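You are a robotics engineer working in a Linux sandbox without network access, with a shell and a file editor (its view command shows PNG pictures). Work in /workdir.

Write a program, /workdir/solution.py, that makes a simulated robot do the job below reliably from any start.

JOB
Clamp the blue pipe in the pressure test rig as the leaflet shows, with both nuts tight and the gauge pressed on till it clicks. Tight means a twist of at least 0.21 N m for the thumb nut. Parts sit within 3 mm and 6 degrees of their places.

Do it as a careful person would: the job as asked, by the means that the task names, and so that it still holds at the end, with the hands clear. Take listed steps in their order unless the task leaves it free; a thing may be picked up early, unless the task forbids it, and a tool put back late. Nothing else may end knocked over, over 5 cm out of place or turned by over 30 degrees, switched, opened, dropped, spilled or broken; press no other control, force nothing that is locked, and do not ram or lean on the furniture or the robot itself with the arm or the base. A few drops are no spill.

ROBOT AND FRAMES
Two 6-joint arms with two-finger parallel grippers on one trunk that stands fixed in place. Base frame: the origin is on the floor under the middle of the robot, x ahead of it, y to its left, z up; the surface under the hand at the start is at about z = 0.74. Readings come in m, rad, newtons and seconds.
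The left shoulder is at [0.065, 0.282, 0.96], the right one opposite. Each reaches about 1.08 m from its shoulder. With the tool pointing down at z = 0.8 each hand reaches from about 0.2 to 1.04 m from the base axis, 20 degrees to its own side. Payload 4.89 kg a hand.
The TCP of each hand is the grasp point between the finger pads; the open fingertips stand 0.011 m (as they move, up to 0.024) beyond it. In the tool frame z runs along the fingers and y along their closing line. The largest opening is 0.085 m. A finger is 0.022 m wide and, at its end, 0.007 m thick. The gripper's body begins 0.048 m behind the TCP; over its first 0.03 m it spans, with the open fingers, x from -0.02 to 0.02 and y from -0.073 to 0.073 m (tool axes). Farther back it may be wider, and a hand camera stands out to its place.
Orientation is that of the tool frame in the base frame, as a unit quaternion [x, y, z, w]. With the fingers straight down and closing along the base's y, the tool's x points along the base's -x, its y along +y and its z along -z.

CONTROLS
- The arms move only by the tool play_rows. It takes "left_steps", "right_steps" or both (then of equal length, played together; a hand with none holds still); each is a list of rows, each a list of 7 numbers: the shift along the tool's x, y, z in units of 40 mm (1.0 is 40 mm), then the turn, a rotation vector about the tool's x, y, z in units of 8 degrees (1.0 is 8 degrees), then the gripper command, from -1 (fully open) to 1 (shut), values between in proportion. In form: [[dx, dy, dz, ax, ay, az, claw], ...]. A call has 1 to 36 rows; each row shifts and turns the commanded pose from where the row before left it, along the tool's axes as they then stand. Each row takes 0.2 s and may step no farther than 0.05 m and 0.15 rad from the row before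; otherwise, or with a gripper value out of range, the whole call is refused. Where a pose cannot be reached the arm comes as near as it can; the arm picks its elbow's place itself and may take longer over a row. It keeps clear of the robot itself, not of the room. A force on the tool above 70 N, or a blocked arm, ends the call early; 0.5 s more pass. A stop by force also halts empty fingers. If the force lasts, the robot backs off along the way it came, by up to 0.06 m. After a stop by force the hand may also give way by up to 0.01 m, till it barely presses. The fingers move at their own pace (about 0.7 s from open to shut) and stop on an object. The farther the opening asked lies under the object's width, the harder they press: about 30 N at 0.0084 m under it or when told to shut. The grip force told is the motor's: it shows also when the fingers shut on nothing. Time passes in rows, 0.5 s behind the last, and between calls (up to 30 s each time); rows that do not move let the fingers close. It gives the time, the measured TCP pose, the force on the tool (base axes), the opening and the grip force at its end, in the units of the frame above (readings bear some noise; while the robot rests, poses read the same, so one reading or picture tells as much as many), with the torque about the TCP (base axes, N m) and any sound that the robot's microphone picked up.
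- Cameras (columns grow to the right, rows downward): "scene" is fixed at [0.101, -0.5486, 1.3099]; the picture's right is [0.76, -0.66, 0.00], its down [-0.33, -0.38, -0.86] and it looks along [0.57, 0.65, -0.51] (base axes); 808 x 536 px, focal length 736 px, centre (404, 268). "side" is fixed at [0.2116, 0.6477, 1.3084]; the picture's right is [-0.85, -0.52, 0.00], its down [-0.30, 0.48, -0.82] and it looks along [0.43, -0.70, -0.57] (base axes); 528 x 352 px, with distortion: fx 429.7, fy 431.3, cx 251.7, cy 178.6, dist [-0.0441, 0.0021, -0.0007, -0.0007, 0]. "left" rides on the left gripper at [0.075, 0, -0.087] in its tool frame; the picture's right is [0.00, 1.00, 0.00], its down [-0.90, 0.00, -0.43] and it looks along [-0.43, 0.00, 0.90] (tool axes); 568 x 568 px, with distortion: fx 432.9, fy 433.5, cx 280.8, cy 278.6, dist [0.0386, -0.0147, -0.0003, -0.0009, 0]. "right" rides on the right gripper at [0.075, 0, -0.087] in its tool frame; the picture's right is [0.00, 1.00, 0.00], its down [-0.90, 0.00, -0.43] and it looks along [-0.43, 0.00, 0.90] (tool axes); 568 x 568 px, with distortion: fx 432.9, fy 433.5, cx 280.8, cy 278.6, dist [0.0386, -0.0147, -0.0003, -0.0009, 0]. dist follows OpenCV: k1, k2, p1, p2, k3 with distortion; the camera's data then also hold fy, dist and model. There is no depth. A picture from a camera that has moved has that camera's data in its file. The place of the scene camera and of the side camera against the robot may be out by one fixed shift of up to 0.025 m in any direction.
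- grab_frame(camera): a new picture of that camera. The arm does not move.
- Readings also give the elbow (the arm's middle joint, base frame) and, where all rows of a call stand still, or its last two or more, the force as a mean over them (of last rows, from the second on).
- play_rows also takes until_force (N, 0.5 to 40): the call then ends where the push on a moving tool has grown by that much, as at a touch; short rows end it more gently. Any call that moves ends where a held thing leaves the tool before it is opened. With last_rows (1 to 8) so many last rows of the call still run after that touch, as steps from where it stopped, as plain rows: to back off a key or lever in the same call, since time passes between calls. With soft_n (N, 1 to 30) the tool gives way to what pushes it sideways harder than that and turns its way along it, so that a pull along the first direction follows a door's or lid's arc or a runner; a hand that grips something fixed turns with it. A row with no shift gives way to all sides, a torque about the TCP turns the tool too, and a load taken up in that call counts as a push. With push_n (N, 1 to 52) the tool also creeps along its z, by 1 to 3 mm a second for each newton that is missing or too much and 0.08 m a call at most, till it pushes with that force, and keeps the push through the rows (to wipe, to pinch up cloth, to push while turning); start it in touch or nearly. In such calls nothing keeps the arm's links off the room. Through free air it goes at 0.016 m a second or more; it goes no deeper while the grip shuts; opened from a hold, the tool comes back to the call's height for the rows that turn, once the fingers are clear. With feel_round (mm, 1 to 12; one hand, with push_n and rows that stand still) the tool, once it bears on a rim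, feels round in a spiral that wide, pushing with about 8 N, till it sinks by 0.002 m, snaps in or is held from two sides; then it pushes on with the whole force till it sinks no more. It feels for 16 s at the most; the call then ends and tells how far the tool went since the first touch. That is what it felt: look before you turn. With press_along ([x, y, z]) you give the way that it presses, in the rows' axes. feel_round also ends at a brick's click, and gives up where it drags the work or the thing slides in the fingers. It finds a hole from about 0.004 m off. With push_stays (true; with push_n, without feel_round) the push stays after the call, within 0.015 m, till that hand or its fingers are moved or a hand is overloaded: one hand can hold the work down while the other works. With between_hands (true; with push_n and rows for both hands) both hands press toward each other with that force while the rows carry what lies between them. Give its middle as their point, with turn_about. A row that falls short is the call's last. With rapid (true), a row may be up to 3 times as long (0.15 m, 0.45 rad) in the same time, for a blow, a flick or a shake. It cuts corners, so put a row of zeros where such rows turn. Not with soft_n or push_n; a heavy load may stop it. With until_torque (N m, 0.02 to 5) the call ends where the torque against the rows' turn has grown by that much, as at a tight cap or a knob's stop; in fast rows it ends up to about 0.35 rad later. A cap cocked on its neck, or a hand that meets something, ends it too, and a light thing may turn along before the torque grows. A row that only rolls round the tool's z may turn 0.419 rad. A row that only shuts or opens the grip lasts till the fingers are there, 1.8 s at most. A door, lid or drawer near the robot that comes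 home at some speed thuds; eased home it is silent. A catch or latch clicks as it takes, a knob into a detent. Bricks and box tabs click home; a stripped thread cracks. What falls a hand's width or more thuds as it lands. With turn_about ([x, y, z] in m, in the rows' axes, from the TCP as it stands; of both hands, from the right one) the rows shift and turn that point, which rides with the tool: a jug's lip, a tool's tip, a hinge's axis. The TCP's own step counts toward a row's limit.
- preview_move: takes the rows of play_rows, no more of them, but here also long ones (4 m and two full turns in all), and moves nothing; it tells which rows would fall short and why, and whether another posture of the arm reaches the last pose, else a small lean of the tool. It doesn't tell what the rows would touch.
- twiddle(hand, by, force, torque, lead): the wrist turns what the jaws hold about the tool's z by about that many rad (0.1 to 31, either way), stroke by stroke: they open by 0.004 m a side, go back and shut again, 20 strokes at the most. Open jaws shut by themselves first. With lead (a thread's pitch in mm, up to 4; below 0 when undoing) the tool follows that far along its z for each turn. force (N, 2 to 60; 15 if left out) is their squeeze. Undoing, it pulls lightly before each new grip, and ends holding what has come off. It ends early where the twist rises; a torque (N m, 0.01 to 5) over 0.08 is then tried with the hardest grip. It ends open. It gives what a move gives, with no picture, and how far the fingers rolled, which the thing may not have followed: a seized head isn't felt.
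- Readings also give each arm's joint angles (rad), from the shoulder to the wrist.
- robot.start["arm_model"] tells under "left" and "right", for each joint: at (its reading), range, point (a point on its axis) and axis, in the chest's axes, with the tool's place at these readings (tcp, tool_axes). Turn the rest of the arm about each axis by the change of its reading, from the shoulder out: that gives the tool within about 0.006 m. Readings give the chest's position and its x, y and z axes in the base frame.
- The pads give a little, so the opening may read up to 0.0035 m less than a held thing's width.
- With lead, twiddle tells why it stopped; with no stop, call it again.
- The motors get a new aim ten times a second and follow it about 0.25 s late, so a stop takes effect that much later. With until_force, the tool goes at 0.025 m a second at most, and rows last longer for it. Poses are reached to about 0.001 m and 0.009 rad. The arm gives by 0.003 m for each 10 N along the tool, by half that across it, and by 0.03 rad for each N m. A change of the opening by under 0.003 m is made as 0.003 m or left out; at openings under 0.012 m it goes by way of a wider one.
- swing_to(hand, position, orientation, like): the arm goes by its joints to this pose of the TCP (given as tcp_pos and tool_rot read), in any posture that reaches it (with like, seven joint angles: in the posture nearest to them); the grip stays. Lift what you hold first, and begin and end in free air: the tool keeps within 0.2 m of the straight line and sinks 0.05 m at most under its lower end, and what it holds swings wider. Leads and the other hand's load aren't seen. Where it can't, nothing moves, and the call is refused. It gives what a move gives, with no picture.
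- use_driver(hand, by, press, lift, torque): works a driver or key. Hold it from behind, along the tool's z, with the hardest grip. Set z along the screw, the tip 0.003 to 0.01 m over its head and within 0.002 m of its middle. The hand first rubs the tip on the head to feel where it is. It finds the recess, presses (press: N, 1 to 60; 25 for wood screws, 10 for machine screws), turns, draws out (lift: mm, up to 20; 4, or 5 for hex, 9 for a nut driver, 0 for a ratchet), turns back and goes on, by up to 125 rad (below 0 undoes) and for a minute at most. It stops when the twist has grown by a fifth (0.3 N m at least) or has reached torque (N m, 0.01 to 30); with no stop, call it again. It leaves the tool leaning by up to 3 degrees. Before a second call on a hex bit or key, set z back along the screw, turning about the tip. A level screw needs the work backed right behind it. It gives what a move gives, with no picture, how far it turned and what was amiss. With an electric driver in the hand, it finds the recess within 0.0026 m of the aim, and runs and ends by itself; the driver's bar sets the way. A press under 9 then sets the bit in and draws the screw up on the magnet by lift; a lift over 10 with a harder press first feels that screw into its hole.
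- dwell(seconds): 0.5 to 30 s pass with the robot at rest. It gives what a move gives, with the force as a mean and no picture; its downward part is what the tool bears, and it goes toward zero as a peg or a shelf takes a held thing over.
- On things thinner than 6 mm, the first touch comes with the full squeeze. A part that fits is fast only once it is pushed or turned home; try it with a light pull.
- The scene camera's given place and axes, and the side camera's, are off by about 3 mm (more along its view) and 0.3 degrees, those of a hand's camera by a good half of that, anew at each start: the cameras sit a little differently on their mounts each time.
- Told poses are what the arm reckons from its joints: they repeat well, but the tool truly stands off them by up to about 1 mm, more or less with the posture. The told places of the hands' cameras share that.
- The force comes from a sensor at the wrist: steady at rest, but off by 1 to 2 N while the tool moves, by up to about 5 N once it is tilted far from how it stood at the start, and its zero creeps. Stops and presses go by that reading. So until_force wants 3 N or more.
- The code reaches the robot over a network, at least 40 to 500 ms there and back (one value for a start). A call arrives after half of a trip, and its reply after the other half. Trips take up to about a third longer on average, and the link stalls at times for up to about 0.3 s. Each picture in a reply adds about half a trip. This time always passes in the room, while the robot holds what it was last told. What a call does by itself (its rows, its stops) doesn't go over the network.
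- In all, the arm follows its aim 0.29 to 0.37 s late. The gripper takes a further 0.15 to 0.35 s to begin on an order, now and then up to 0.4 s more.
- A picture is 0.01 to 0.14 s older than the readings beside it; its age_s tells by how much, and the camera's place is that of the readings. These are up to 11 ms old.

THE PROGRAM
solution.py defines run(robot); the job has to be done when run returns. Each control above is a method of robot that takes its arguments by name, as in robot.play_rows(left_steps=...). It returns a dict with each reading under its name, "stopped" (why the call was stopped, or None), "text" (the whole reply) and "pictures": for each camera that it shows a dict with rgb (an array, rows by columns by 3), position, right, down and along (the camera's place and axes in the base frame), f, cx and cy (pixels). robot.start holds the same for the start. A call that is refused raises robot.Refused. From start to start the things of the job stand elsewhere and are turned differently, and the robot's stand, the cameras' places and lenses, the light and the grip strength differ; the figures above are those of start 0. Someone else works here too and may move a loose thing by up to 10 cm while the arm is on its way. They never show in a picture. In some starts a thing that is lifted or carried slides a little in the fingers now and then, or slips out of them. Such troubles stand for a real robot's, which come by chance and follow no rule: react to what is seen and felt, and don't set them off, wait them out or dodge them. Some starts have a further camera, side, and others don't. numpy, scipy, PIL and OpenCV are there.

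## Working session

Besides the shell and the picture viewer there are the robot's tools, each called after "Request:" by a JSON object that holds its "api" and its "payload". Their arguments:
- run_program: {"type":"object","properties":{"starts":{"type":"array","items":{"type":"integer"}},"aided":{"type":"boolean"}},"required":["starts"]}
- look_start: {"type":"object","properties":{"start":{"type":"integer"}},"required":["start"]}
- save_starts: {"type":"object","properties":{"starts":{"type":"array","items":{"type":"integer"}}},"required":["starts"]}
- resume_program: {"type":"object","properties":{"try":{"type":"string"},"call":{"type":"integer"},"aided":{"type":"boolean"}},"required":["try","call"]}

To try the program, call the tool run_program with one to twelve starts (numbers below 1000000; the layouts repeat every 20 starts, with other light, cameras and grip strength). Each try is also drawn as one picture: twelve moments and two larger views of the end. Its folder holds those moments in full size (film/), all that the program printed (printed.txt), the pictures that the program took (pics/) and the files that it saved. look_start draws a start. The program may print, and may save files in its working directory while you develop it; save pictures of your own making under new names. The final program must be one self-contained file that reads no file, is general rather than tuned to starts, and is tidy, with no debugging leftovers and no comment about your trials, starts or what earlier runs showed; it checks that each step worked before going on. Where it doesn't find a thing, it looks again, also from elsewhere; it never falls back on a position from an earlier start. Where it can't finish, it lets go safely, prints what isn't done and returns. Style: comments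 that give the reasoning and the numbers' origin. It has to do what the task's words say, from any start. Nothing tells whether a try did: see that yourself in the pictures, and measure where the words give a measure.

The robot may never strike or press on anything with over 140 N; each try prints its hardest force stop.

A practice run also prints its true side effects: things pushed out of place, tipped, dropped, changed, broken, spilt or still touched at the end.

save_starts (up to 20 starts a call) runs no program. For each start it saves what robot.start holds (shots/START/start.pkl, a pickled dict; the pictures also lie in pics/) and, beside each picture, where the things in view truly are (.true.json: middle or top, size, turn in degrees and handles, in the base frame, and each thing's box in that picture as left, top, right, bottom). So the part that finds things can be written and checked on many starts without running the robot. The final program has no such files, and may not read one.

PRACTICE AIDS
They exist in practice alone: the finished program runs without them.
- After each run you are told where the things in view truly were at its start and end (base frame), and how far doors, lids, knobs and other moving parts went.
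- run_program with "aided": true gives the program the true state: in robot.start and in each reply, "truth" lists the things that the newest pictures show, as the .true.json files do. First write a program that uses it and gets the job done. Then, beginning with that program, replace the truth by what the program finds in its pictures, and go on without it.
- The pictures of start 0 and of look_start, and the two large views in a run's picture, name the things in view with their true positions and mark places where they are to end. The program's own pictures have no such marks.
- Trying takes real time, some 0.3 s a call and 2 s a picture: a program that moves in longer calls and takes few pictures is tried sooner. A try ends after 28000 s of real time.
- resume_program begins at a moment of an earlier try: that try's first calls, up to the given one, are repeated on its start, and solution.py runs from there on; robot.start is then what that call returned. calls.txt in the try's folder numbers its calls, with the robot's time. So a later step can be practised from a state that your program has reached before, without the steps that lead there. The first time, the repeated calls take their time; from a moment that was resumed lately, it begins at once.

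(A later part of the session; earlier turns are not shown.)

```bash
cd /workdir && cat src/f_bench.py
```

```text
RIG_TOP = TABLE + 0.18
# Big, boldly coloured things are looked for first, so that their patches can't pass for smaller ones.
NAMES = ["base", "leaflet", "bar", "pipe", "gauge", "holder", "ring", "plug", "nut 1", "nut 2"]
# From 0.36 m up a picture covers about 0.35 by 0.55 m; these places cover all that the hands reach.
LOOKOUTS = [(x, y) for x in (0.32, 0.55, 0.76) for y in (-0.56, -0.2, 0.2, 0.56)]
# Qualities of a match: a wrong shape stays under the first, and under the last there is nothing of the kind.
SURE, LIKELY, FAINT = 0.4, 0.35, 0.25


def kind_of(name):
    return name.split()[0]


class Bench:
    """What stands on the table, as the hand cameras have seen it, and how the hands get about over it."""

    def __init__(self, robot):
        self.hands = [Hand(robot, "left"), Hand(robot, "right")]
        self.active = None
        self.things = {}  # on their own, in the base frame
        self.fitted = {}  # in the rig, in its frame

    def others(self, name=None):
        known = dict(self.things)
        if "base" in known:
            known.update({key: part.at(known["base"].frame @ part.frame) for key, part in self.fitted.items()})
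        return [thing for key, thing in known.items() if key != name]

    def points(self, name=None):
        return np.vstack([np.zeros((0, 3))] + [thing.skin for thing in self.others(name)])

    def travel(self, hand, goal):
        """Up, across and down, with the hand and its load 20 mm over the rig and over all else near the way."""
        ends = (hand.aim, goal)
        hang = max(end[2, 3] - min(hand.lowest(end, 0), hand.held(end).skin[:, 2].min() if hand.load else np.inf) for end in ends)
        points = self.points()
        near = cKDTree(np.linspace(hand.aim[:2, 3], goal[:2, 3], 20)).query(points[:, :2])[0] < 0.1
        height = points[near, 2].max(initial=RIG_TOP) + 0.02 + hang
        for stop in [at_height(end, max(height, end[2, 3])) for end in ends] + [goal]:
            stop = hand.within_reach(stop)
            if not np.allclose(stop, hand.aim, atol=0.005):
                hand.go(stop)
                hand.take_bearings()

    def park(self, hand):
        self.travel(hand, pose((0.45, hand.sign * 0.52, 1.08)))

    def use(self, hand):
        """Give the table to one hand. At its first use it trues up its camera on the rig."""
        if hand is not self.active:
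            self.park(self.hands[hand is self.hands[0]])
            self.active = hand
        if not hand.calibrated and "base" in self.things and self.reach(hand, self.things["base"].middle) > 0:
            # Seen from three sides, the rig stays in one place only if the camera's tilt is right.
            base = self.things["base"]
            views = [self.look_down(hand, base.middle, z, roll) for roll, z in [(-1.9, 1.0), (0, 0.97), (1.9, 1.0)]]
            self.things["base"] = fit(base, views, self.others("base"), spans=(8, 4, 3, 3), mounting=freedom((0.05,) * 3, (0.2,) * 3))
            hand.calibrated = True

    @staticmethod
    def reach(hand, at):
        """Reach to spare over a place at carrying height, on the hand's own side of the table."""
        return min(hand.spare_reach(pose((*at[:2], 1.04))) - 0.015, hand.sign * at[1] + 0.3)

    def hand_for(self, at):
        """The hand at work, unless it would have to stretch for this place and the other would not."""
        hand = max(self.hands, key=lambda hand: min(self.reach(hand, at), 0.08) + 0.03 * (hand is self.active))
        self.use(hand)
        return hand

    def look_down(self, hand, at, z=0.98, roll=0.0):
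        self.travel(hand, hand.facing((*at[:2], z), roll))
        if hand.opening < WIDEST:
            hand.grip(WIDEST)
        return hand.look()

    def survey(self):
        """Look over the table with both hands and find everything on it."""
        views = []
        for hand in self.hands:
            self.use(hand)
            views += [self.look_down(hand, (x, hand.sign * 0.22), z) for x, z in [(0.38, 1.1), (0.56, 1.1), (0.72, 1.06)]]
            # The finger pads show where the camera sits on the hand; only the links over them are left out.
            view = hand.look()
            view.fingers = [Solid(ANY, 24, 60, (20, 30), (0, y)) for y in (-60, 60)]
            fit(Thing("pads", view.frame), [view], [], FIXED, (24, 12, 6, 3, 3), freedom((2, 2, 2)))
        for name in NAMES:
            thing, score = best_of(find(kind_of(name), views, self.others()))
            if score > SURE:
                self.things[name] = thing
        for name in NAMES:
            # The leaflet and the gauge's holder matter only as things to keep clear of.
            if name not in self.things and not self.locate(name) and name not in ("leaflet", "holder"):
                raise GiveUp(f"the {name} is nowhere to be seen")

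    def confirm(self, name, view):
        """Whether a picture shows the thing about where it is thought to be. Its pose is then brought up to date."""
        thing, others = self.things[name], self.others(name)
        level = is_level(thing)
        thing = fit(thing, [view], others, ON_TABLE if level else freedom((5, 5, 1), (3, 3, 3)), (12, 6, 3, 3))
        # A fallen thing turns its sides from the light, so less of it shows.
        if quality(thing, view, others) < (LIKELY if level else FAINT):
            return False
        self.things[name] = thing
        return True

    def locate(self, name):
        """Find a thing: where it was last, then ever farther afield. Every lead gets a close look from three sides."""
        last = self.things.get(name)
        leads, followed, best = [last.middle] if last else [], [], (None, FAINT)
        lookouts = sorted(LOOKOUTS, key=lambda at: np.linalg.norm(at - (last.middle[:2] if last else np.array([0.6, 0]))))
        while (leads or lookouts) and best[1] <= SURE:
            close = bool(leads)
            at = leads.pop() if close else lookouts.pop(0)
            hand, views, seen = self.hand_for(at), [], None
            for roll in (0, 1.4, -1.4) if close else (0,):
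                views.append(self.look_down(hand, at, 0.98 if close else 1.1, roll))
                if name in self.things and self.confirm(name, views[-1]):
                    # One picture can't tell a thing that has shifted from one that is higher, so two have to agree.
                    if seen and apart(seen.frame, self.things[name].frame) < 0.003:
                        return True
                    seen = self.things[name]
            self.things.pop(name, None)
            followed += [at[:2]] * close
            matches = list(find(kind_of(name), views, self.others(), fallen=kind_of(name) in PARTS))
            if close and last and last.frame[2, 3] > TABLE + 0.015:
                matches.append(caught(last, views, self.others()))
            best = best_of([best] + [entry for entry in matches if close and np.linalg.norm(entry[0].middle[:2] - at[:2]) < 0.06])
            lead, score = best_of(entry for entry in matches
                                  if all(np.linalg.norm(entry[0].middle[:2] - other) > 0.03 for other in followed))
            if score > FAINT:
                leads.append(lead.middle)
        thing = best[0]
        if thing and name == "base" and last and thing.frame[:3, 0] @ last.frame[:3, 0] < 0:
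            thing = thing.at(thing.frame @ pose(yaw=np.pi))  # it looks the same both ways, but its rods keep their nuts
        if thing:
            self.things[name] = thing
        return bool(thing)
```

```bash
cd /workdir && cat src/g_job.py; cat src/z_drop.py src/z_ringonly.py
```

```text
# Parts that centre on the part before them, which has a millimetre of play itself, rather than on the rig.
HOSTS = {"plug": "pipe", "gauge": "plug"}
NUTS = {"nut 1": RODS[0], "nut 2": RODS[1]}
LEAD = 1.25  # mm a turn of the M8 rods
NUT_HOME = 160  # mm: the top of the bar
SNUG = 0.07  # N m: well over the thread's friction
# N m, round by round. 0.3 is about the most that the pads pass on; if they keep slipping, less is asked, but over the job's 0.21.
TIGHT = (0.3, 0.3, 0.28, 0.25, 0.25, 0.23)


class Job(Bench):
    def __init__(self, robot):
        super().__init__(robot)
        self.blocked = []  # poses of the hand in which a grip has failed

    def seat(self, name, foot=None):
        """A part's pose in the rig, or over it with its foot at another height (mm)."""
        x, y = self.fitted[HOSTS[name]].frame[:2, 3] if name in HOSTS else (NUTS.get(name, 0) * MM, 0)
        return self.things["base"].frame @ pose((x, y, (foot or PARTS[kind_of(name)].seated) * MM))

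    def plan(self, name):
        """A hand, a grip, and whether they bring the part to the rig; if not, they stand it up or hand it over first."""
        thing, points = self.things[name], self.points(name)
        seat = self.seat(name)[:3, 3]

        def ranked(hands, grips):
            scored = []
            for grip in grips:
                frame = grip.thing.frame @ grip.skew @ grip.hold
                failures = sum(np.allclose(frame, other, atol=0.4) and apart(frame, other) < 0.01 for other in self.blocked)
                for hand in hands:
                    ease = 0.1 * min(self.reach(hand, seat), 0.05) + 0.003 * (hand is self.active)
                    scored.append((merit(hand, frame, grip, points) + ease - 0.02 * failures, hand, grip))
            return [entry[1:] for entry in sorted(scored, key=lambda entry: -entry[0]) if entry[0] > -np.inf]

        for hand, grip in ranked([hand for hand in self.hands if self.reach(hand, seat) > 0], upright_grips(thing)):
            return hand, grip, True
        choices = ranked(self.hands, [*upright_grips(thing), *slanted_grips(thing)])
        if name == "ring" and thing.skin[:, 2].max() > TABLE + 0.025:
            choices = ranked(self.hands, wall_grips(thing)) + choices
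        for lying in (False, True):
            for hand, grip in choices:
                if resting(hand, grip, lying, points) is not None:
                    return hand, grip, False
        raise GiveUp(f"the {name} lies where no hand can take it")

    def pick(self, hand, name, grip):
        """Take a part, making sure from just over it and again with the fingers round it that it hasn't been moved."""
        def grasp(back=0.0):
            return self.things[name].frame @ grip.skew @ grip.hold @ pose((0, 0, back))

        def check(limit):
            before, view, thing = grasp(), hand.look(), self.things[name]
            if thing.kind == "nut" and is_level(thing):
                seen = either_way_up(thing, [view], self.others(name))[0]
                if seen.frame[2, 2] * thing.frame[2, 2] < 0:
                    self.things[name] = seen
                    raise Mishap(f"{name} lies the other way up")
            if not self.confirm(name, view) or np.linalg.norm((grasp() - before)[:3, 3]) > limit:
                raise Mishap(f"the {name} is not where it was")

        self.use(hand)
        self.things[name] = grip.thing
        hand.grip(grip.opening)
        # The fingertips, up to 25 mm beyond the TCP, halt another 25 mm short of the part.
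        standoff = carry(np.linalg.inv(grasp()), grip.thing.skin)[:, 2].max() + 0.05
        self.travel(hand, grasp(standoff))
        check(0.008)
        hand.go(hand.within_reach(grasp(standoff - 0.012)))
        hand.take_bearings()
        if not hand.move(grasp(), step=0.005, until_force=5):
            self.blocked.append(grasp())
            raise Mishap(f"the fingers met something on their way round the {name}")
        check(0.004)
        if abs(hand.grip(grip.asked) - grip.width) > 0.004:
            self.blocked.append(grasp())
            hand.grip(grip.opening)
            raise Mishap(f"the fingers did not shut on the {name}")
        # The pads centre the part and square it; along them it stays as it was seen.
        frame = np.linalg.inv(grip.hold)
        frame[[0, 2], 3] = (np.linalg.inv(hand.measured()) @ self.things[name].frame @ grip.skew)[[0, 2], 3]
        hand.load = self.things.pop(name).at(frame)
        hand.go(shifted(hand.aim, (0, 0, 0.02)))

    def follow_load(self, hand, view):
        """Whether the load shows in the fingers. If it has clearly slid, its new pose there is taken over."""
        held, others = hand.held(view.frame), self.others()
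        found, score = in_fingers(held, view, others)
        if score > max(SURE, judge(held, [view], others) + 0.15) and np.linalg.norm(found.skin - held.skin, axis=1).max() > 1.5 * MM:
            hand.load = found.at(np.linalg.inv(view.frame) @ found.frame)
        return score > FAINT

    def check_load(self, hand):
        view = hand.look()
        if not self.follow_load(hand, view):
            raise Mishap(f"the {hand.load.kind} has slipped")
        return view

    def release(self, hand, name, opening, frame):
        """Open the fingers, taking the part to be at this pose till a look says otherwise."""
        self.things[name], hand.load = hand.load.at(frame), None
        hand.grip(opening)

    def set_down(self, hand, name, grip):
        """Put the load on a free spot of the table, upright if the grip allows."""
        points = self.points()
        for rest in (resting(hand, grip, lying, points) for lying in (False, True)):
            if rest is not None:
                self.travel(hand, shifted(rest @ grip.hold, (0, 0, 0.04)))
                self.follow_load(hand, hand.look())
                # A part that has swung in the fingers is made level again, if the hand has room for that.
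                level = shifted(rest @ np.linalg.inv(hand.load.frame), (0, 0, 0.015))
                if merit(hand, level, grip, points) > -np.inf:
                    hand.go(level)
                hand.move(at_height(hand.aim, TABLE + 0.015), step=0.003, until_force=4)
                return self.release(hand, name, grip.opening, rest)

    def unload(self, hand, name, grip):
        """Leave the hand empty, whatever has happened."""
        for tries_left in (2, 1, 0):
            if not hand.load:
                return
            if hand.grip(grip.asked) < grip.width - 0.004:
                print(f"The {name} fell out of the fingers.")
                below, seat = pose((*hand.held(hand.aim).middle[:2], TABLE)), self.seat(name)
                self.release(hand, name, grip.opening, seat if apart(below, seat) < 0.01 else below)
            elif tries_left:
                with suppress(Mishap):
                    self.set_down(hand, name, grip)
            else:  # it can't be carried anywhere: lower it on to whatever is under it
                hand.move(at_height(hand.aim, TABLE), step=0.005, until_force=5)
                self.release(hand, name, grip.opening, hand.held(hand.aim).frame)

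    def sight_rig(self, view, name):
        """Measure the rig anew from right over it, so that the arm's own small errors cancel."""
        held = [view.hand.held(view.frame)] if view.hand.load else []
        others = self.others("base") + held
        base = fit(self.things["base"], [view], others, freedom((2, 2, 0), (0, 0, 2)), (8, 4, 3))
        if quality(base, view, others) < FAINT:
            raise Mishap("the rig is not where it was")
        self.things["base"] = base
        if name in HOSTS:
            host = self.fitted[HOSTS[name]]
            host = fit(host.at(base.frame @ host.frame), [view], self.others(HOSTS[name]) + held, freedom((0.3, 0.3, 0)), (3, 3))
            self.fitted[HOSTS[name]] = host.at(np.linalg.inv(base.frame) @ host.frame)

    def lower(self, hand, goal, force):
        """Go down to a pose till the push rises, giving way to side forces. Tells how far over it the hand stays."""
        zero = hand.force()
        for attempt in range(8):
            before = hand.measured()[2, 3]
            arrived = hand.move(at_height(hand.aim, goal[2, 3] - 0.006), step=0.002, until_force=force)
            now = hand.measured()[2, 3]
            if arrived or now - goal[2, 3] < 1.5 * MM or (attempt and before - now < 0.4 * MM):
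                break
            # The arm gives 0.15 mm for each newton across the tool; a little more than that frees the part.
            side = (hand.force() - zero) * (1, 1, 0)
            hand.move(shifted(hand.aim, np.clip(0.2 * MM * side, -MM, MM)))
        return hand.measured()[2, 3] - goal[2, 3]

    def put_on(self, hand, name, grip):
        """Bring the load down on to its seat and let it go."""
        part = PARTS[kind_of(name)]

        def tool(foot, turn):
            return self.seat(name, foot) @ pose(yaw=turn) @ np.linalg.inv(hand.load.frame)

        rods = self.things["base"].skin
        rods = rods[rods[:, 2] > TABLE + 0.05]
        # Rubber can cling to the inner finger; that has to go in far enough for the spigot to strip it off.
        opening = 0.04 if name == "ring" else grip.width + 0.014

        def ease(turn):
            frame = tool(part.released, turn)
            return min(hand.clearance(frame, opening, rods), 0.008) - 0.001 * abs(hand.roll(frame)) - (abs(hand.roll(frame)) > 2.8)

        turn = max((0, np.pi) if name == "bar" else np.radians(np.arange(0, 360, 5)), key=ease)
        # A part that is caught stands a good 10 mm high; only the ring goes on by no more than 4 mm.
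        slack = min(6, (part.entry - part.released) / 2) * MM
        for _ in range(3):
            # 25 mm over the rods and 30 mm on, the load hides neither the rig nor the seat from the camera.
            self.travel(hand, tool(205, turn) @ pose((0.03, 0, 0)))
            self.sight_rig(self.check_load(hand), name)
            hand.go(hand.within_reach(tool(205, turn)))
            if part.entry < 170:
                hand.go(tool(part.entry + 22, turn), step=0.005, until_force=10)
            self.check_load(hand)
            hand.settle(tool(part.entry + 5, turn))
            left = self.lower(hand, tool(part.released, turn), part.push)
            if left > slack:
                self.check_load(hand)
                hand.move(hand.aim, rest=3, push_n=10, feel_round=3)
                left = self.lower(hand, tool(part.released, turn), part.push)
            if left < -4 * MM and grip.thing.kind == "nut":
                raise Mishap(f"{name} slides down the rod, so it is upside down")
            if left < slack:
                load = hand.load
                self.release(hand, name, opening, self.seat(name) @ pose(yaw=turn))
                if name != "ring":
                    return
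                hand.go(shifted(hand.aim, (0, 0, 0.03)), step=0.01)
                if hand.grip(0) < 0.004:
                    return
                del self.things[name]  # it has come up with the finger
                hand.load = load
        raise Mishap(f"the {name} doesn't go on")

    def free_ring(self):
        """Help down a ring that has caught on the spigot. The hand works on the diagonals, where it passes the rods."""
        hand = self.hand_for(self.seat("ring")[:3, 3])

        def touch(height, opening, turn, force):
            goal = self.seat("ring", height) @ pose((0, 0, fingertip(opening)), np.radians(turn))
            goal = min(goal, goal @ pose(yaw=np.pi), key=lambda frame: abs(hand.roll(frame)))
            self.travel(hand, at_height(goal, RIG_TOP + 0.05))
            hand.grip(opening)
            hand.settle(at_height(goal, TABLE + 0.09))
            hand.move(at_height(hand.aim, goal[2, 3] - 0.004), step=0.003, until_force=force)

        # First centre it from inside: opened to 23 mm on the spigot's top, the fingertips' corners just span that.
        for turn in (40, -40):
            touch(PARTS["ring"].entry, 0, turn, 4)
            hand.move(shifted(hand.aim, (0, 0, 1.5 * MM)))
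            hand.grip(0.023)
            hand.grip(0)
        # Then push it flat: at 46 mm the fingertips stand on the middle of its wall.
        for turn in (40, -40):
            touch(PARTS["pipe"].seated, 0.046, turn, 10)
        self.things["ring"] = Thing("ring", self.seat("ring"))

    def handle(self, name):
        """One go at a part: on to the rig if it can be, else back on the table."""
        hand, grip, direct = self.plan(name)
        try:
            self.pick(hand, name, grip)
            if direct:
                self.put_on(hand, name, grip)
        finally:
            self.unload(hand, name, grip)

    def sits(self, name):
        """Look for a part and tell whether it is in its place. From then on it counts as part of the rig."""
        if self.fitted.pop(name, None):
            self.things[name] = Thing(kind_of(name), self.seat(name))
        if not self.locate(name):
            raise GiveUp(f"the {name} is nowhere to be seen")
        offset = np.linalg.inv(self.seat(name)) @ self.things[name].frame
        turn = abs(wrap(yaw_of(offset), np.pi)) if name == "bar" else 0
        # The job's 3 mm and 6 degrees, with one more millimetre for what a look can be off by.
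        if np.linalg.norm(offset[:3, 3]) < 0.004 and max(tilt_of(offset), turn) < np.radians(6):
            self.fitted[name] = self.things.pop(name).at(np.linalg.inv(self.things["base"].frame) @ self.seat(name))
        return name in self.fitted

    def fit_part(self, name):
        """Bring a part into the rig. Standing it up may take two goes, and handing it over one more."""
        for _ in range(6):
            if self.sits(name):
                return
            if name == "ring" and apart(self.things[name].frame @ pose((0, 0, 5 * MM)), self.seat(name)) < 0.008:
                self.free_ring()
            else:
                self.handle(name)
        raise GiveUp(f"the {name} could not be brought into place")

    def turn_nut(self, name, most, torque):
        """Screw a nut down by up to `most` rad. Gives the angle and whether the torque was reached."""
        nut = self.fitted[name]
        hand = self.hand_for(self.seat(name)[:3, 3])
        self.sight_rig(self.look_down(hand, self.seat(name)[:3, 3]), name)
        hand.grip(0.045)
        goal = hand.facing(self.seat(name, nut.frame[2, 3] / MM + PARTS["nut"].grip)[:3, 3])
        hand.settle(shifted(goal, (0, 0, 0.02)))
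        hand.go(at_height(hand.aim, goal[2, 3]), step=0.005, until_force=5)
        turned, reached = 0, False
        while not reached and turned < most - 0.5:
            angle, reached = hand.twiddle(by=min(most - turned, 31), force=15, torque=torque, lead=LEAD)
            turned += max(angle, 0.5 * (not reached))
        nut.frame[2, 3] = max(NUT_HOME * MM, nut.frame[2, 3] - turned / (2 * np.pi) * LEAD * MM)
        return turned, reached

    def tighten_nuts(self):
        """Run both nuts down, then tighten them by turns, so that the bar stays level."""
        # The 7 mm of thread over the bar take 35 rad, and up to a turn more till the thread catches.
        self.turn_nut("nut 1", 34, SNUG)
        for name, most in [("nut 2", 55), ("nut 1", 21)]:
            if not self.turn_nut(name, most, SNUG)[1]:
                raise GiveUp(f"{name} doesn't come down on the bar")
        for torque in TIGHT:
            results = [self.turn_nut(name, 6, torque) for name in NUTS]
            if all(reached and turned < 1 for turned, reached in results):
                return
        raise GiveUp("the nuts don't come tight")

    def fit_gauge(self):
        """Set the gauge on the nipple and push it home with the fingertips, 2 mm (some 7 N) at a time, till it clicks."""
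        def clicked():
            return any("snap" in hand.heard for hand in self.hands)

        self.fit_part("gauge")
        opening = 0.036  # the fingertips then bear on the rim
        hand = self.hand_for(self.seat("gauge")[:3, 3])
        top = hand.facing(self.seat("gauge", 212)[:3, 3] + (0, 0, fingertip(opening)))
        self.travel(hand, shifted(top, (0, 0, 0.025)))
        hand.grip(opening)
        zero = hand.force()[2]
        hand.move(shifted(top, (0, 0, -0.006)), step=0.002, until_force=5)
        for _ in range(12):
            # No push fit needs more than 30 N.
            if clicked() or hand.read("force")[2] - zero > 38:
                break
            hand.move(shifted(hand.aim, (0, 0, -0.002)), rest=2)
        hand.go(shifted(top, (0, 0, 0.03)))
        if not clicked():
            raise Mishap("the gauge did not click")
        if not self.sits("gauge"):
            raise GiveUp("the gauge has clicked but doesn't sit in its place")

    def steps(self):
        """The leaflet's steps, in its order."""
        yield "find the parts", self.survey
        for name in ["ring", "pipe", "plug", "bar", "nut 1", "nut 2"]:
            yield f"fit the {name}", partial(self.fit_part, name)
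        yield "tighten the nuts", self.tighten_nuts
        yield "press the gauge on", self.fit_gauge

    def persist(self, step):
        """Carry a step through its mishaps. After each, the rig may have been pushed, so it gets a look first."""
        for attempt in range(10):
            try:
                if attempt and "base" in self.things and not self.locate("base"):
                    raise GiveUp("the rig is nowhere to be seen")
                return step()
            except Mishap as mishap:
                print(f"Trying again: {mishap}.")
        raise GiveUp("ten tries went wrong")


def run(robot):
    job = Job(robot)
    steps = list(job.steps())
    try:
        while steps:
            job.persist(steps[0][1])
            steps.pop(0)
        print("The pipe is clamped, both nuts are tight and the gauge has clicked on.")
    except GiveUp as trouble:
        print(f"Stopped: {trouble}. Not done: {', '.join(title for title, _ in steps)}.")
    for hand in job.hands:
        try:
            job.park(hand)
        except Mishap as mishap:
            print(f"Not parked: {mishap}.")

import os
_D = dict(rng=None, done=set(), at=None, n=0)
@_patch(Job, 'put_on')
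def _put(old, job, hand, name, grip):
    if _D['rng'] is None: _D['rng'] = np.random.default_rng(int(job.things['base'].frame[0, 3] * 1e8) % 100000)
    _D['at'], _D['n'] = (None if name in _D['done'] or not name.startswith(KINDS) else int(_D['rng'].integers(0, 3))), 0
    _D['done'].add(name); _D['name'] = name; _D['grip'] = grip
    try: old(job, hand, name, grip)
    finally: _D['at'] = None
@_patch(Hand, 'go')
def _go(old, hand, goal, **k):
    if _D['at'] is not None and _stack(2, 2).startswith('put_on'):
        rng = _D['rng']; at = _D['at']
        if _D['n'] == min(at, 1) or (at and PARTS[kind_of(_D['name'])].entry >= 170):
            _D['at'] = None; share = rng.uniform(0, 1)
            mid = shifted(hand.aim, share * (goal - hand.aim)[:3, 3]); old(hand, mid, **k)
            foot = (np.linalg.inv(JOB[0].things['base'].frame) @ hand.held(hand.aim).frame)[:3, 3] / MM
            w = hand.opening; hand.grip(_D['grip'].width + 0.008); hand.grip(w)
            r = hand.robot.grab_frame(camera=hand.side); B = np.linalg.inv(JOB[0].things['base'].frame)
            t = [((B @ np.r_[t['centre'], 1])[:3].round(3) * 1000, t['tilt']) for t in r['truth'] if hand.load.kind in t['name'] and 'base' not in t['name'] and 'holder' not in t['name']]
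            print(f"DROP {_D['name']} from {foot.round(0)} ->", *[f'{a.round(0)} t{b}' for a, b in t][:2])
        _D['n'] += 1
    return old(hand, goal, **k)

KINDS = ('ring', 'pipe', 'plug')
_steps = Job.steps
Job.steps = lambda job: list(_steps(job))[:4]
```

```bash
cd /workdir && cat src/z_debug.py && ./build.sh z_debug.py z_drop.py z_ringonly.py && python -c "import solution" && cat dev/lg.py dev/mkresume.py dev/v1.py
```

```text
# ---- development only ----
import pickle, sys, time, builtins, traceback
_LOGF, _N, JOB = [], [0], [None]
def log(*a):
    if not _LOGF: _LOGF.append(open('log.txt', 'w'))
    builtins.print(*a, file=_LOGF[0], flush=True)
def print(*a):
    log(*a); builtins.print(*a)
def _stack(skip=2, n=3):
    f = sys._getframe(skip); names = []
    while f and len(names) < n:
        if not f.f_code.co_name.startswith(('_', '<')): names.append(f.f_code.co_name)
        f = f.f_back
    return '<'.join(names)
def _fmt(F): return f'{F[:3, 3].round(4)} yaw {np.degrees(yaw_of(F)):.0f} tilt {np.degrees(tilt_of(F)):.1f}'
def _patch(cls, name):
    def deco(fn):
        old = getattr(cls, name)
        setattr(cls, name, lambda self, *a, **k: fn(old, self, *a, **k))
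    return deco
@_patch(Hand, '_call')
def _call(old, hd, control, **k):
    old(hd, control, **k); hand = hd; r = hand.reply; h = hand.side
    extra = [l[:110] for l in r['text'].split('\n') if not l.startswith(('t:', 'left_', 'right_', 'chest', 'left joints', 'right joints'))]
    _N.append(0)
    log(f"      #{len(_N) - 1} {r['t']:6.1f} {h[0]} {_stack()} {_fmt(hand.measured())} F {r[h+'_force']} Tz {r[h+'_wrist_torque'][2]} w {r[h+'_grip_width']} {r[h+'_finger_force']}", *extra)
@_patch(Hand, 'look')
def _look(old, hand):
    r = hand.robot.grab_frame(camera=hand.side); job = JOB[0]; n = _N[0]; _N[0] += 1; _N.append(0)
    tag = _stack(2, 2).replace('<', '-')
    d = dict(n=n, tag=tag, side=hand.side, pic=r['pictures'][hand.side], truth=r.get('truth'), frame=hand.measured(), opening=hand.read('grip_width'),
             things={k: (t.kind, t.frame.copy()) for k, t in job.things.items()}, fitted={k: (t.kind, t.frame.copy()) for k, t in job.fitted.items()},
             load=hand.load and (hand.load.kind, hand.load.frame.copy()), mount=hand.mount.copy())
    pickle.dump(d, open(f's{n:03d}_{tag}.pkl', 'wb'))
    log(f'   picture {n} {tag}')
    return View(d['pic'], hand, d['frame'], d['opening'])
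@_patch(Job, '__init__')
def _init(old, job, robot):
    old(job, robot); JOB[0] = job
_Q = [0]
_quality = quality
def quality(*a):
    _Q[0] = _quality(*a); return _Q[0]
_find = find
def find(kind, views, others, fallen=False):
    t0 = time.process_time(); all_ = list(_find(kind, views, others, fallen)); t, q = best_of(all_)
    log(f'  FIND {kind} q {q:.2f}', t and _fmt(t.frame), f'{time.process_time() - t0:.0f}s', len(all_)); return all_
_caught = caught
def caught(*a):
    t, q = _caught(*a); print(f'  CAUGHT {t.kind} q {q:.2f}', _fmt(t.frame)); return t, q
_in_fingers = in_fingers
def in_fingers(thing, view, others):
    t, q = _in_fingers(thing, view, others); D = np.linalg.inv(view.frame)
    log(f'  HELD {thing.kind} q {q:.2f} was {_quality(thing, view, others):.2f}', (((D @ t.frame) - (D @ thing.frame))[:3, 3] / MM).round(1), f'{np.degrees(pitch_of(D @ t.frame) - pitch_of(D @ thing.frame)):.1f}'); return t, q
@_patch(Job, 'follow_load')
def _follow(old, job, hand, view):
    before = hand.load; r = old(job, hand, view)
    if hand.load is not before: print('  SLID', before.kind, ((hand.load.frame - before.frame)[:3, 3] / MM).round(1), round(np.degrees(pitch_of(hand.load.frame) - pitch_of(before.frame)), 1))
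    return r
@_patch(Bench, 'confirm')
def _confirm(old, job, name, view):
    before = job.things[name]; r = old(job, name, view)
    log(f'  CONFIRM {name} {r} q {_Q[0]:.2f}', _fmt(job.things[name].frame), ((job.things[name].frame - before.frame)[:3, 3] / MM).round(1)); return r
@_patch(Job, 'sight_rig')
def _sight(old, job, view, name):
    before = job.seat(name); old(job, view, name)
    log(f'  SIGHT {name} q {_Q[0]:.2f}', ((job.seat(name) - before)[:3, 3] / MM).round(1), _fmt(job.seat(name)))
@_patch(Job, 'plan')
def _plan(old, job, name):
    hand, grip, direct = old(job, name); F = grip.thing.frame @ grip.skew @ grip.hold
    (log if direct else print)(f'PLAN {name} {hand.side} direct {direct} thing tilt {np.degrees(tilt_of(grip.thing.frame)):.0f} hand {_fmt(F)} pitch {np.degrees(pitch_of(F)):.0f} opening {grip.opening:.3f} room {hand.clearance(F, grip.opening, job.points(name)):.3f} bonus {grip.bonus:.3f}')
    return hand, grip, direct
@_patch(Job, 'lower')
def _lower(old, job, hand, goal, force):
    r = old(job, hand, goal, force); (print if r > .002 else log)(f'  LOWER {hand.load.kind} left {r / MM:.1f}'); return r
@_patch(Job, 'turn_nut')
def _turn(old, job, name, most, torque):
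    r = old(job, name, most, torque); log(f'  TURN {name} {torque} {r[0]:.1f} {r[1]}'); _T.append(f"{name[-1]}:{r[0]:.1f}{'!' if r[1] else ''}"); return r
_T = []
_run = run
def run(robot):
    try: _run(robot)
    except Exception: print(traceback.format_exc()[-700:])
    print('turns', *_T, f'cpu {time.process_time():.0f}')
"""python3 dev/lg.py RUN FROM_PATTERN [N] [truth name]: compact log with the truth at each picture"""
import sys, re, pickle, glob
run, pat = sys.argv[1], sys.argv[2]; N = int(sys.argv[3]); nm = sys.argv[4] if len(sys.argv) > 4 else None; mode = sys.argv[5] if len(sys.argv) > 5 else ''
L = open(f'/workdir/runs/{run}/log.txt').read().split('\n'); i = next(k for k, l in enumerate(L) if re.search(pat, l)); c = 0
for l in L[i:]:
    if '<travel' in l and 'stopped' not in l or (mode == 'q' and l.startswith('      #') and 'stopped' not in l): continue
    m = re.match(r'   picture (\d+)', l)
    if m and nm:
        d = pickle.load(open(glob.glob(f'/workdir/runs/{run}/s{int(m[1]):03d}_*')[0], 'rb'))
        l += ' ' + ' '.join(f"{t['centre']} t{t['tilt']}" for t in d['truth'] or [] if nm in t['name'])
    l = re.sub(r'stopped in row (\d+) \(\w+ hand\): ', r'STOP\1 ', l).replace('the force on the tool changed by as much as was asked', 'force').split('; the commanded')[0]
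    print(re.sub(r' +', ' ', l)[:190]); c += 1
    if c >= N: break
"""python3 dev/mkresume.py RUN SNAP FIRST_STEP LAST_STEP [extra.py] -> debug solution that starts from the state of that snapshot"""
import sys, pickle, glob, subprocess, numpy as np
run, n, a, b = sys.argv[1], int(sys.argv[2]), int(sys.argv[3]), int(sys.argv[4])
fs = sorted(glob.glob(f'/workdir/runs/{run}/s[0-9]*.pkl')); d = pickle.load(open([f for f in fs if f.split('/')[-1].startswith(f's{n:03d}_')][0], 'rb'))
mounts, base = {}, {}
for f in fs[:n + 1]:
    e = pickle.load(open(f, 'rb')); mounts[e['side']] = (e['mount'].tolist(), mounts.get(e['side'], (0, 0))[1] + ('use' in e['tag']))
L = lambda T: {k: (v[0], v[1].tolist()) for k, v in T.items()}
open('/workdir/src/z_state.py', 'w').write(f'''
_STATE = {dict(things=L(d['things']), fitted=L(d['fitted']), mounts=mounts, side=d['side'])!r}
_jinit = Job.__init__
def _resume(job, robot):
    robot.start.setdefault("chest position", [0, 0, .96])
    robot.start.setdefault("arm_model", dict(left=dict(point=[[.06, .42, 0]]), right=dict(point=[[.06, -.42, 0]])))
    _jinit(job, robot)
    job.things = {{k: Thing(v[0], np.array(v[1])) for k, v in _STATE['things'].items()}}
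    job.fitted = {{k: Thing(v[0], np.array(v[1])) for k, v in _STATE['fitted'].items()}}
    for h in job.hands:
        h.mount = np.array(_STATE['mounts'][h.side][0]); h.calibrated = _STATE['mounts'][h.side][1] >= 3
        if h.side == _STATE['side']: job.active = h
Job.__init__ = _resume
_steps = Job.steps
Job.steps = lambda job: list(_steps(job))[{a}:{b} + 1]
''')
subprocess.run(['/workdir/build.sh', 'z_debug.py', 'z_state.py'] + sys.argv[5:])
print(list(d['things']), list(d['fitted']), d['side'], {k: v[1] for k, v in mounts.items()})
exec(open('/workdir/dev/v0.py').read())
def snap(run, n): return load(glob.glob(f'/workdir/runs/{run}/s{n:03d}_*.pkl')[0])
def sview(d):
    h = H(); h.mount = d['mount']; return View(d['pic'], h, d['frame'], d['opening'])
def known(d):
    T = {k: Thing(*v) for k, v in d['things'].items()}
    if 'base' in T: T.update({k: Thing(v[0], T['base'].frame @ v[1]) for k, v in d['fitted'].items()})
    if d['load']: T['load'] = Thing(d['load'][0], d['frame'] @ d['load'][1])
    return T
def tile(run, n, name, crop=400, scale=2):
    d = snap(run, n); T = known(d); v = sview(d)
    if name not in T: return label(cv2.resize(d['pic']['rgb'], (crop, crop)), f'{n} {d["tag"]}')
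    return label(draw(v, [T[name]], [t for k, t in T.items() if k != name], crop=crop, scale=scale), f'{n} {name} {d["tag"]}')
```

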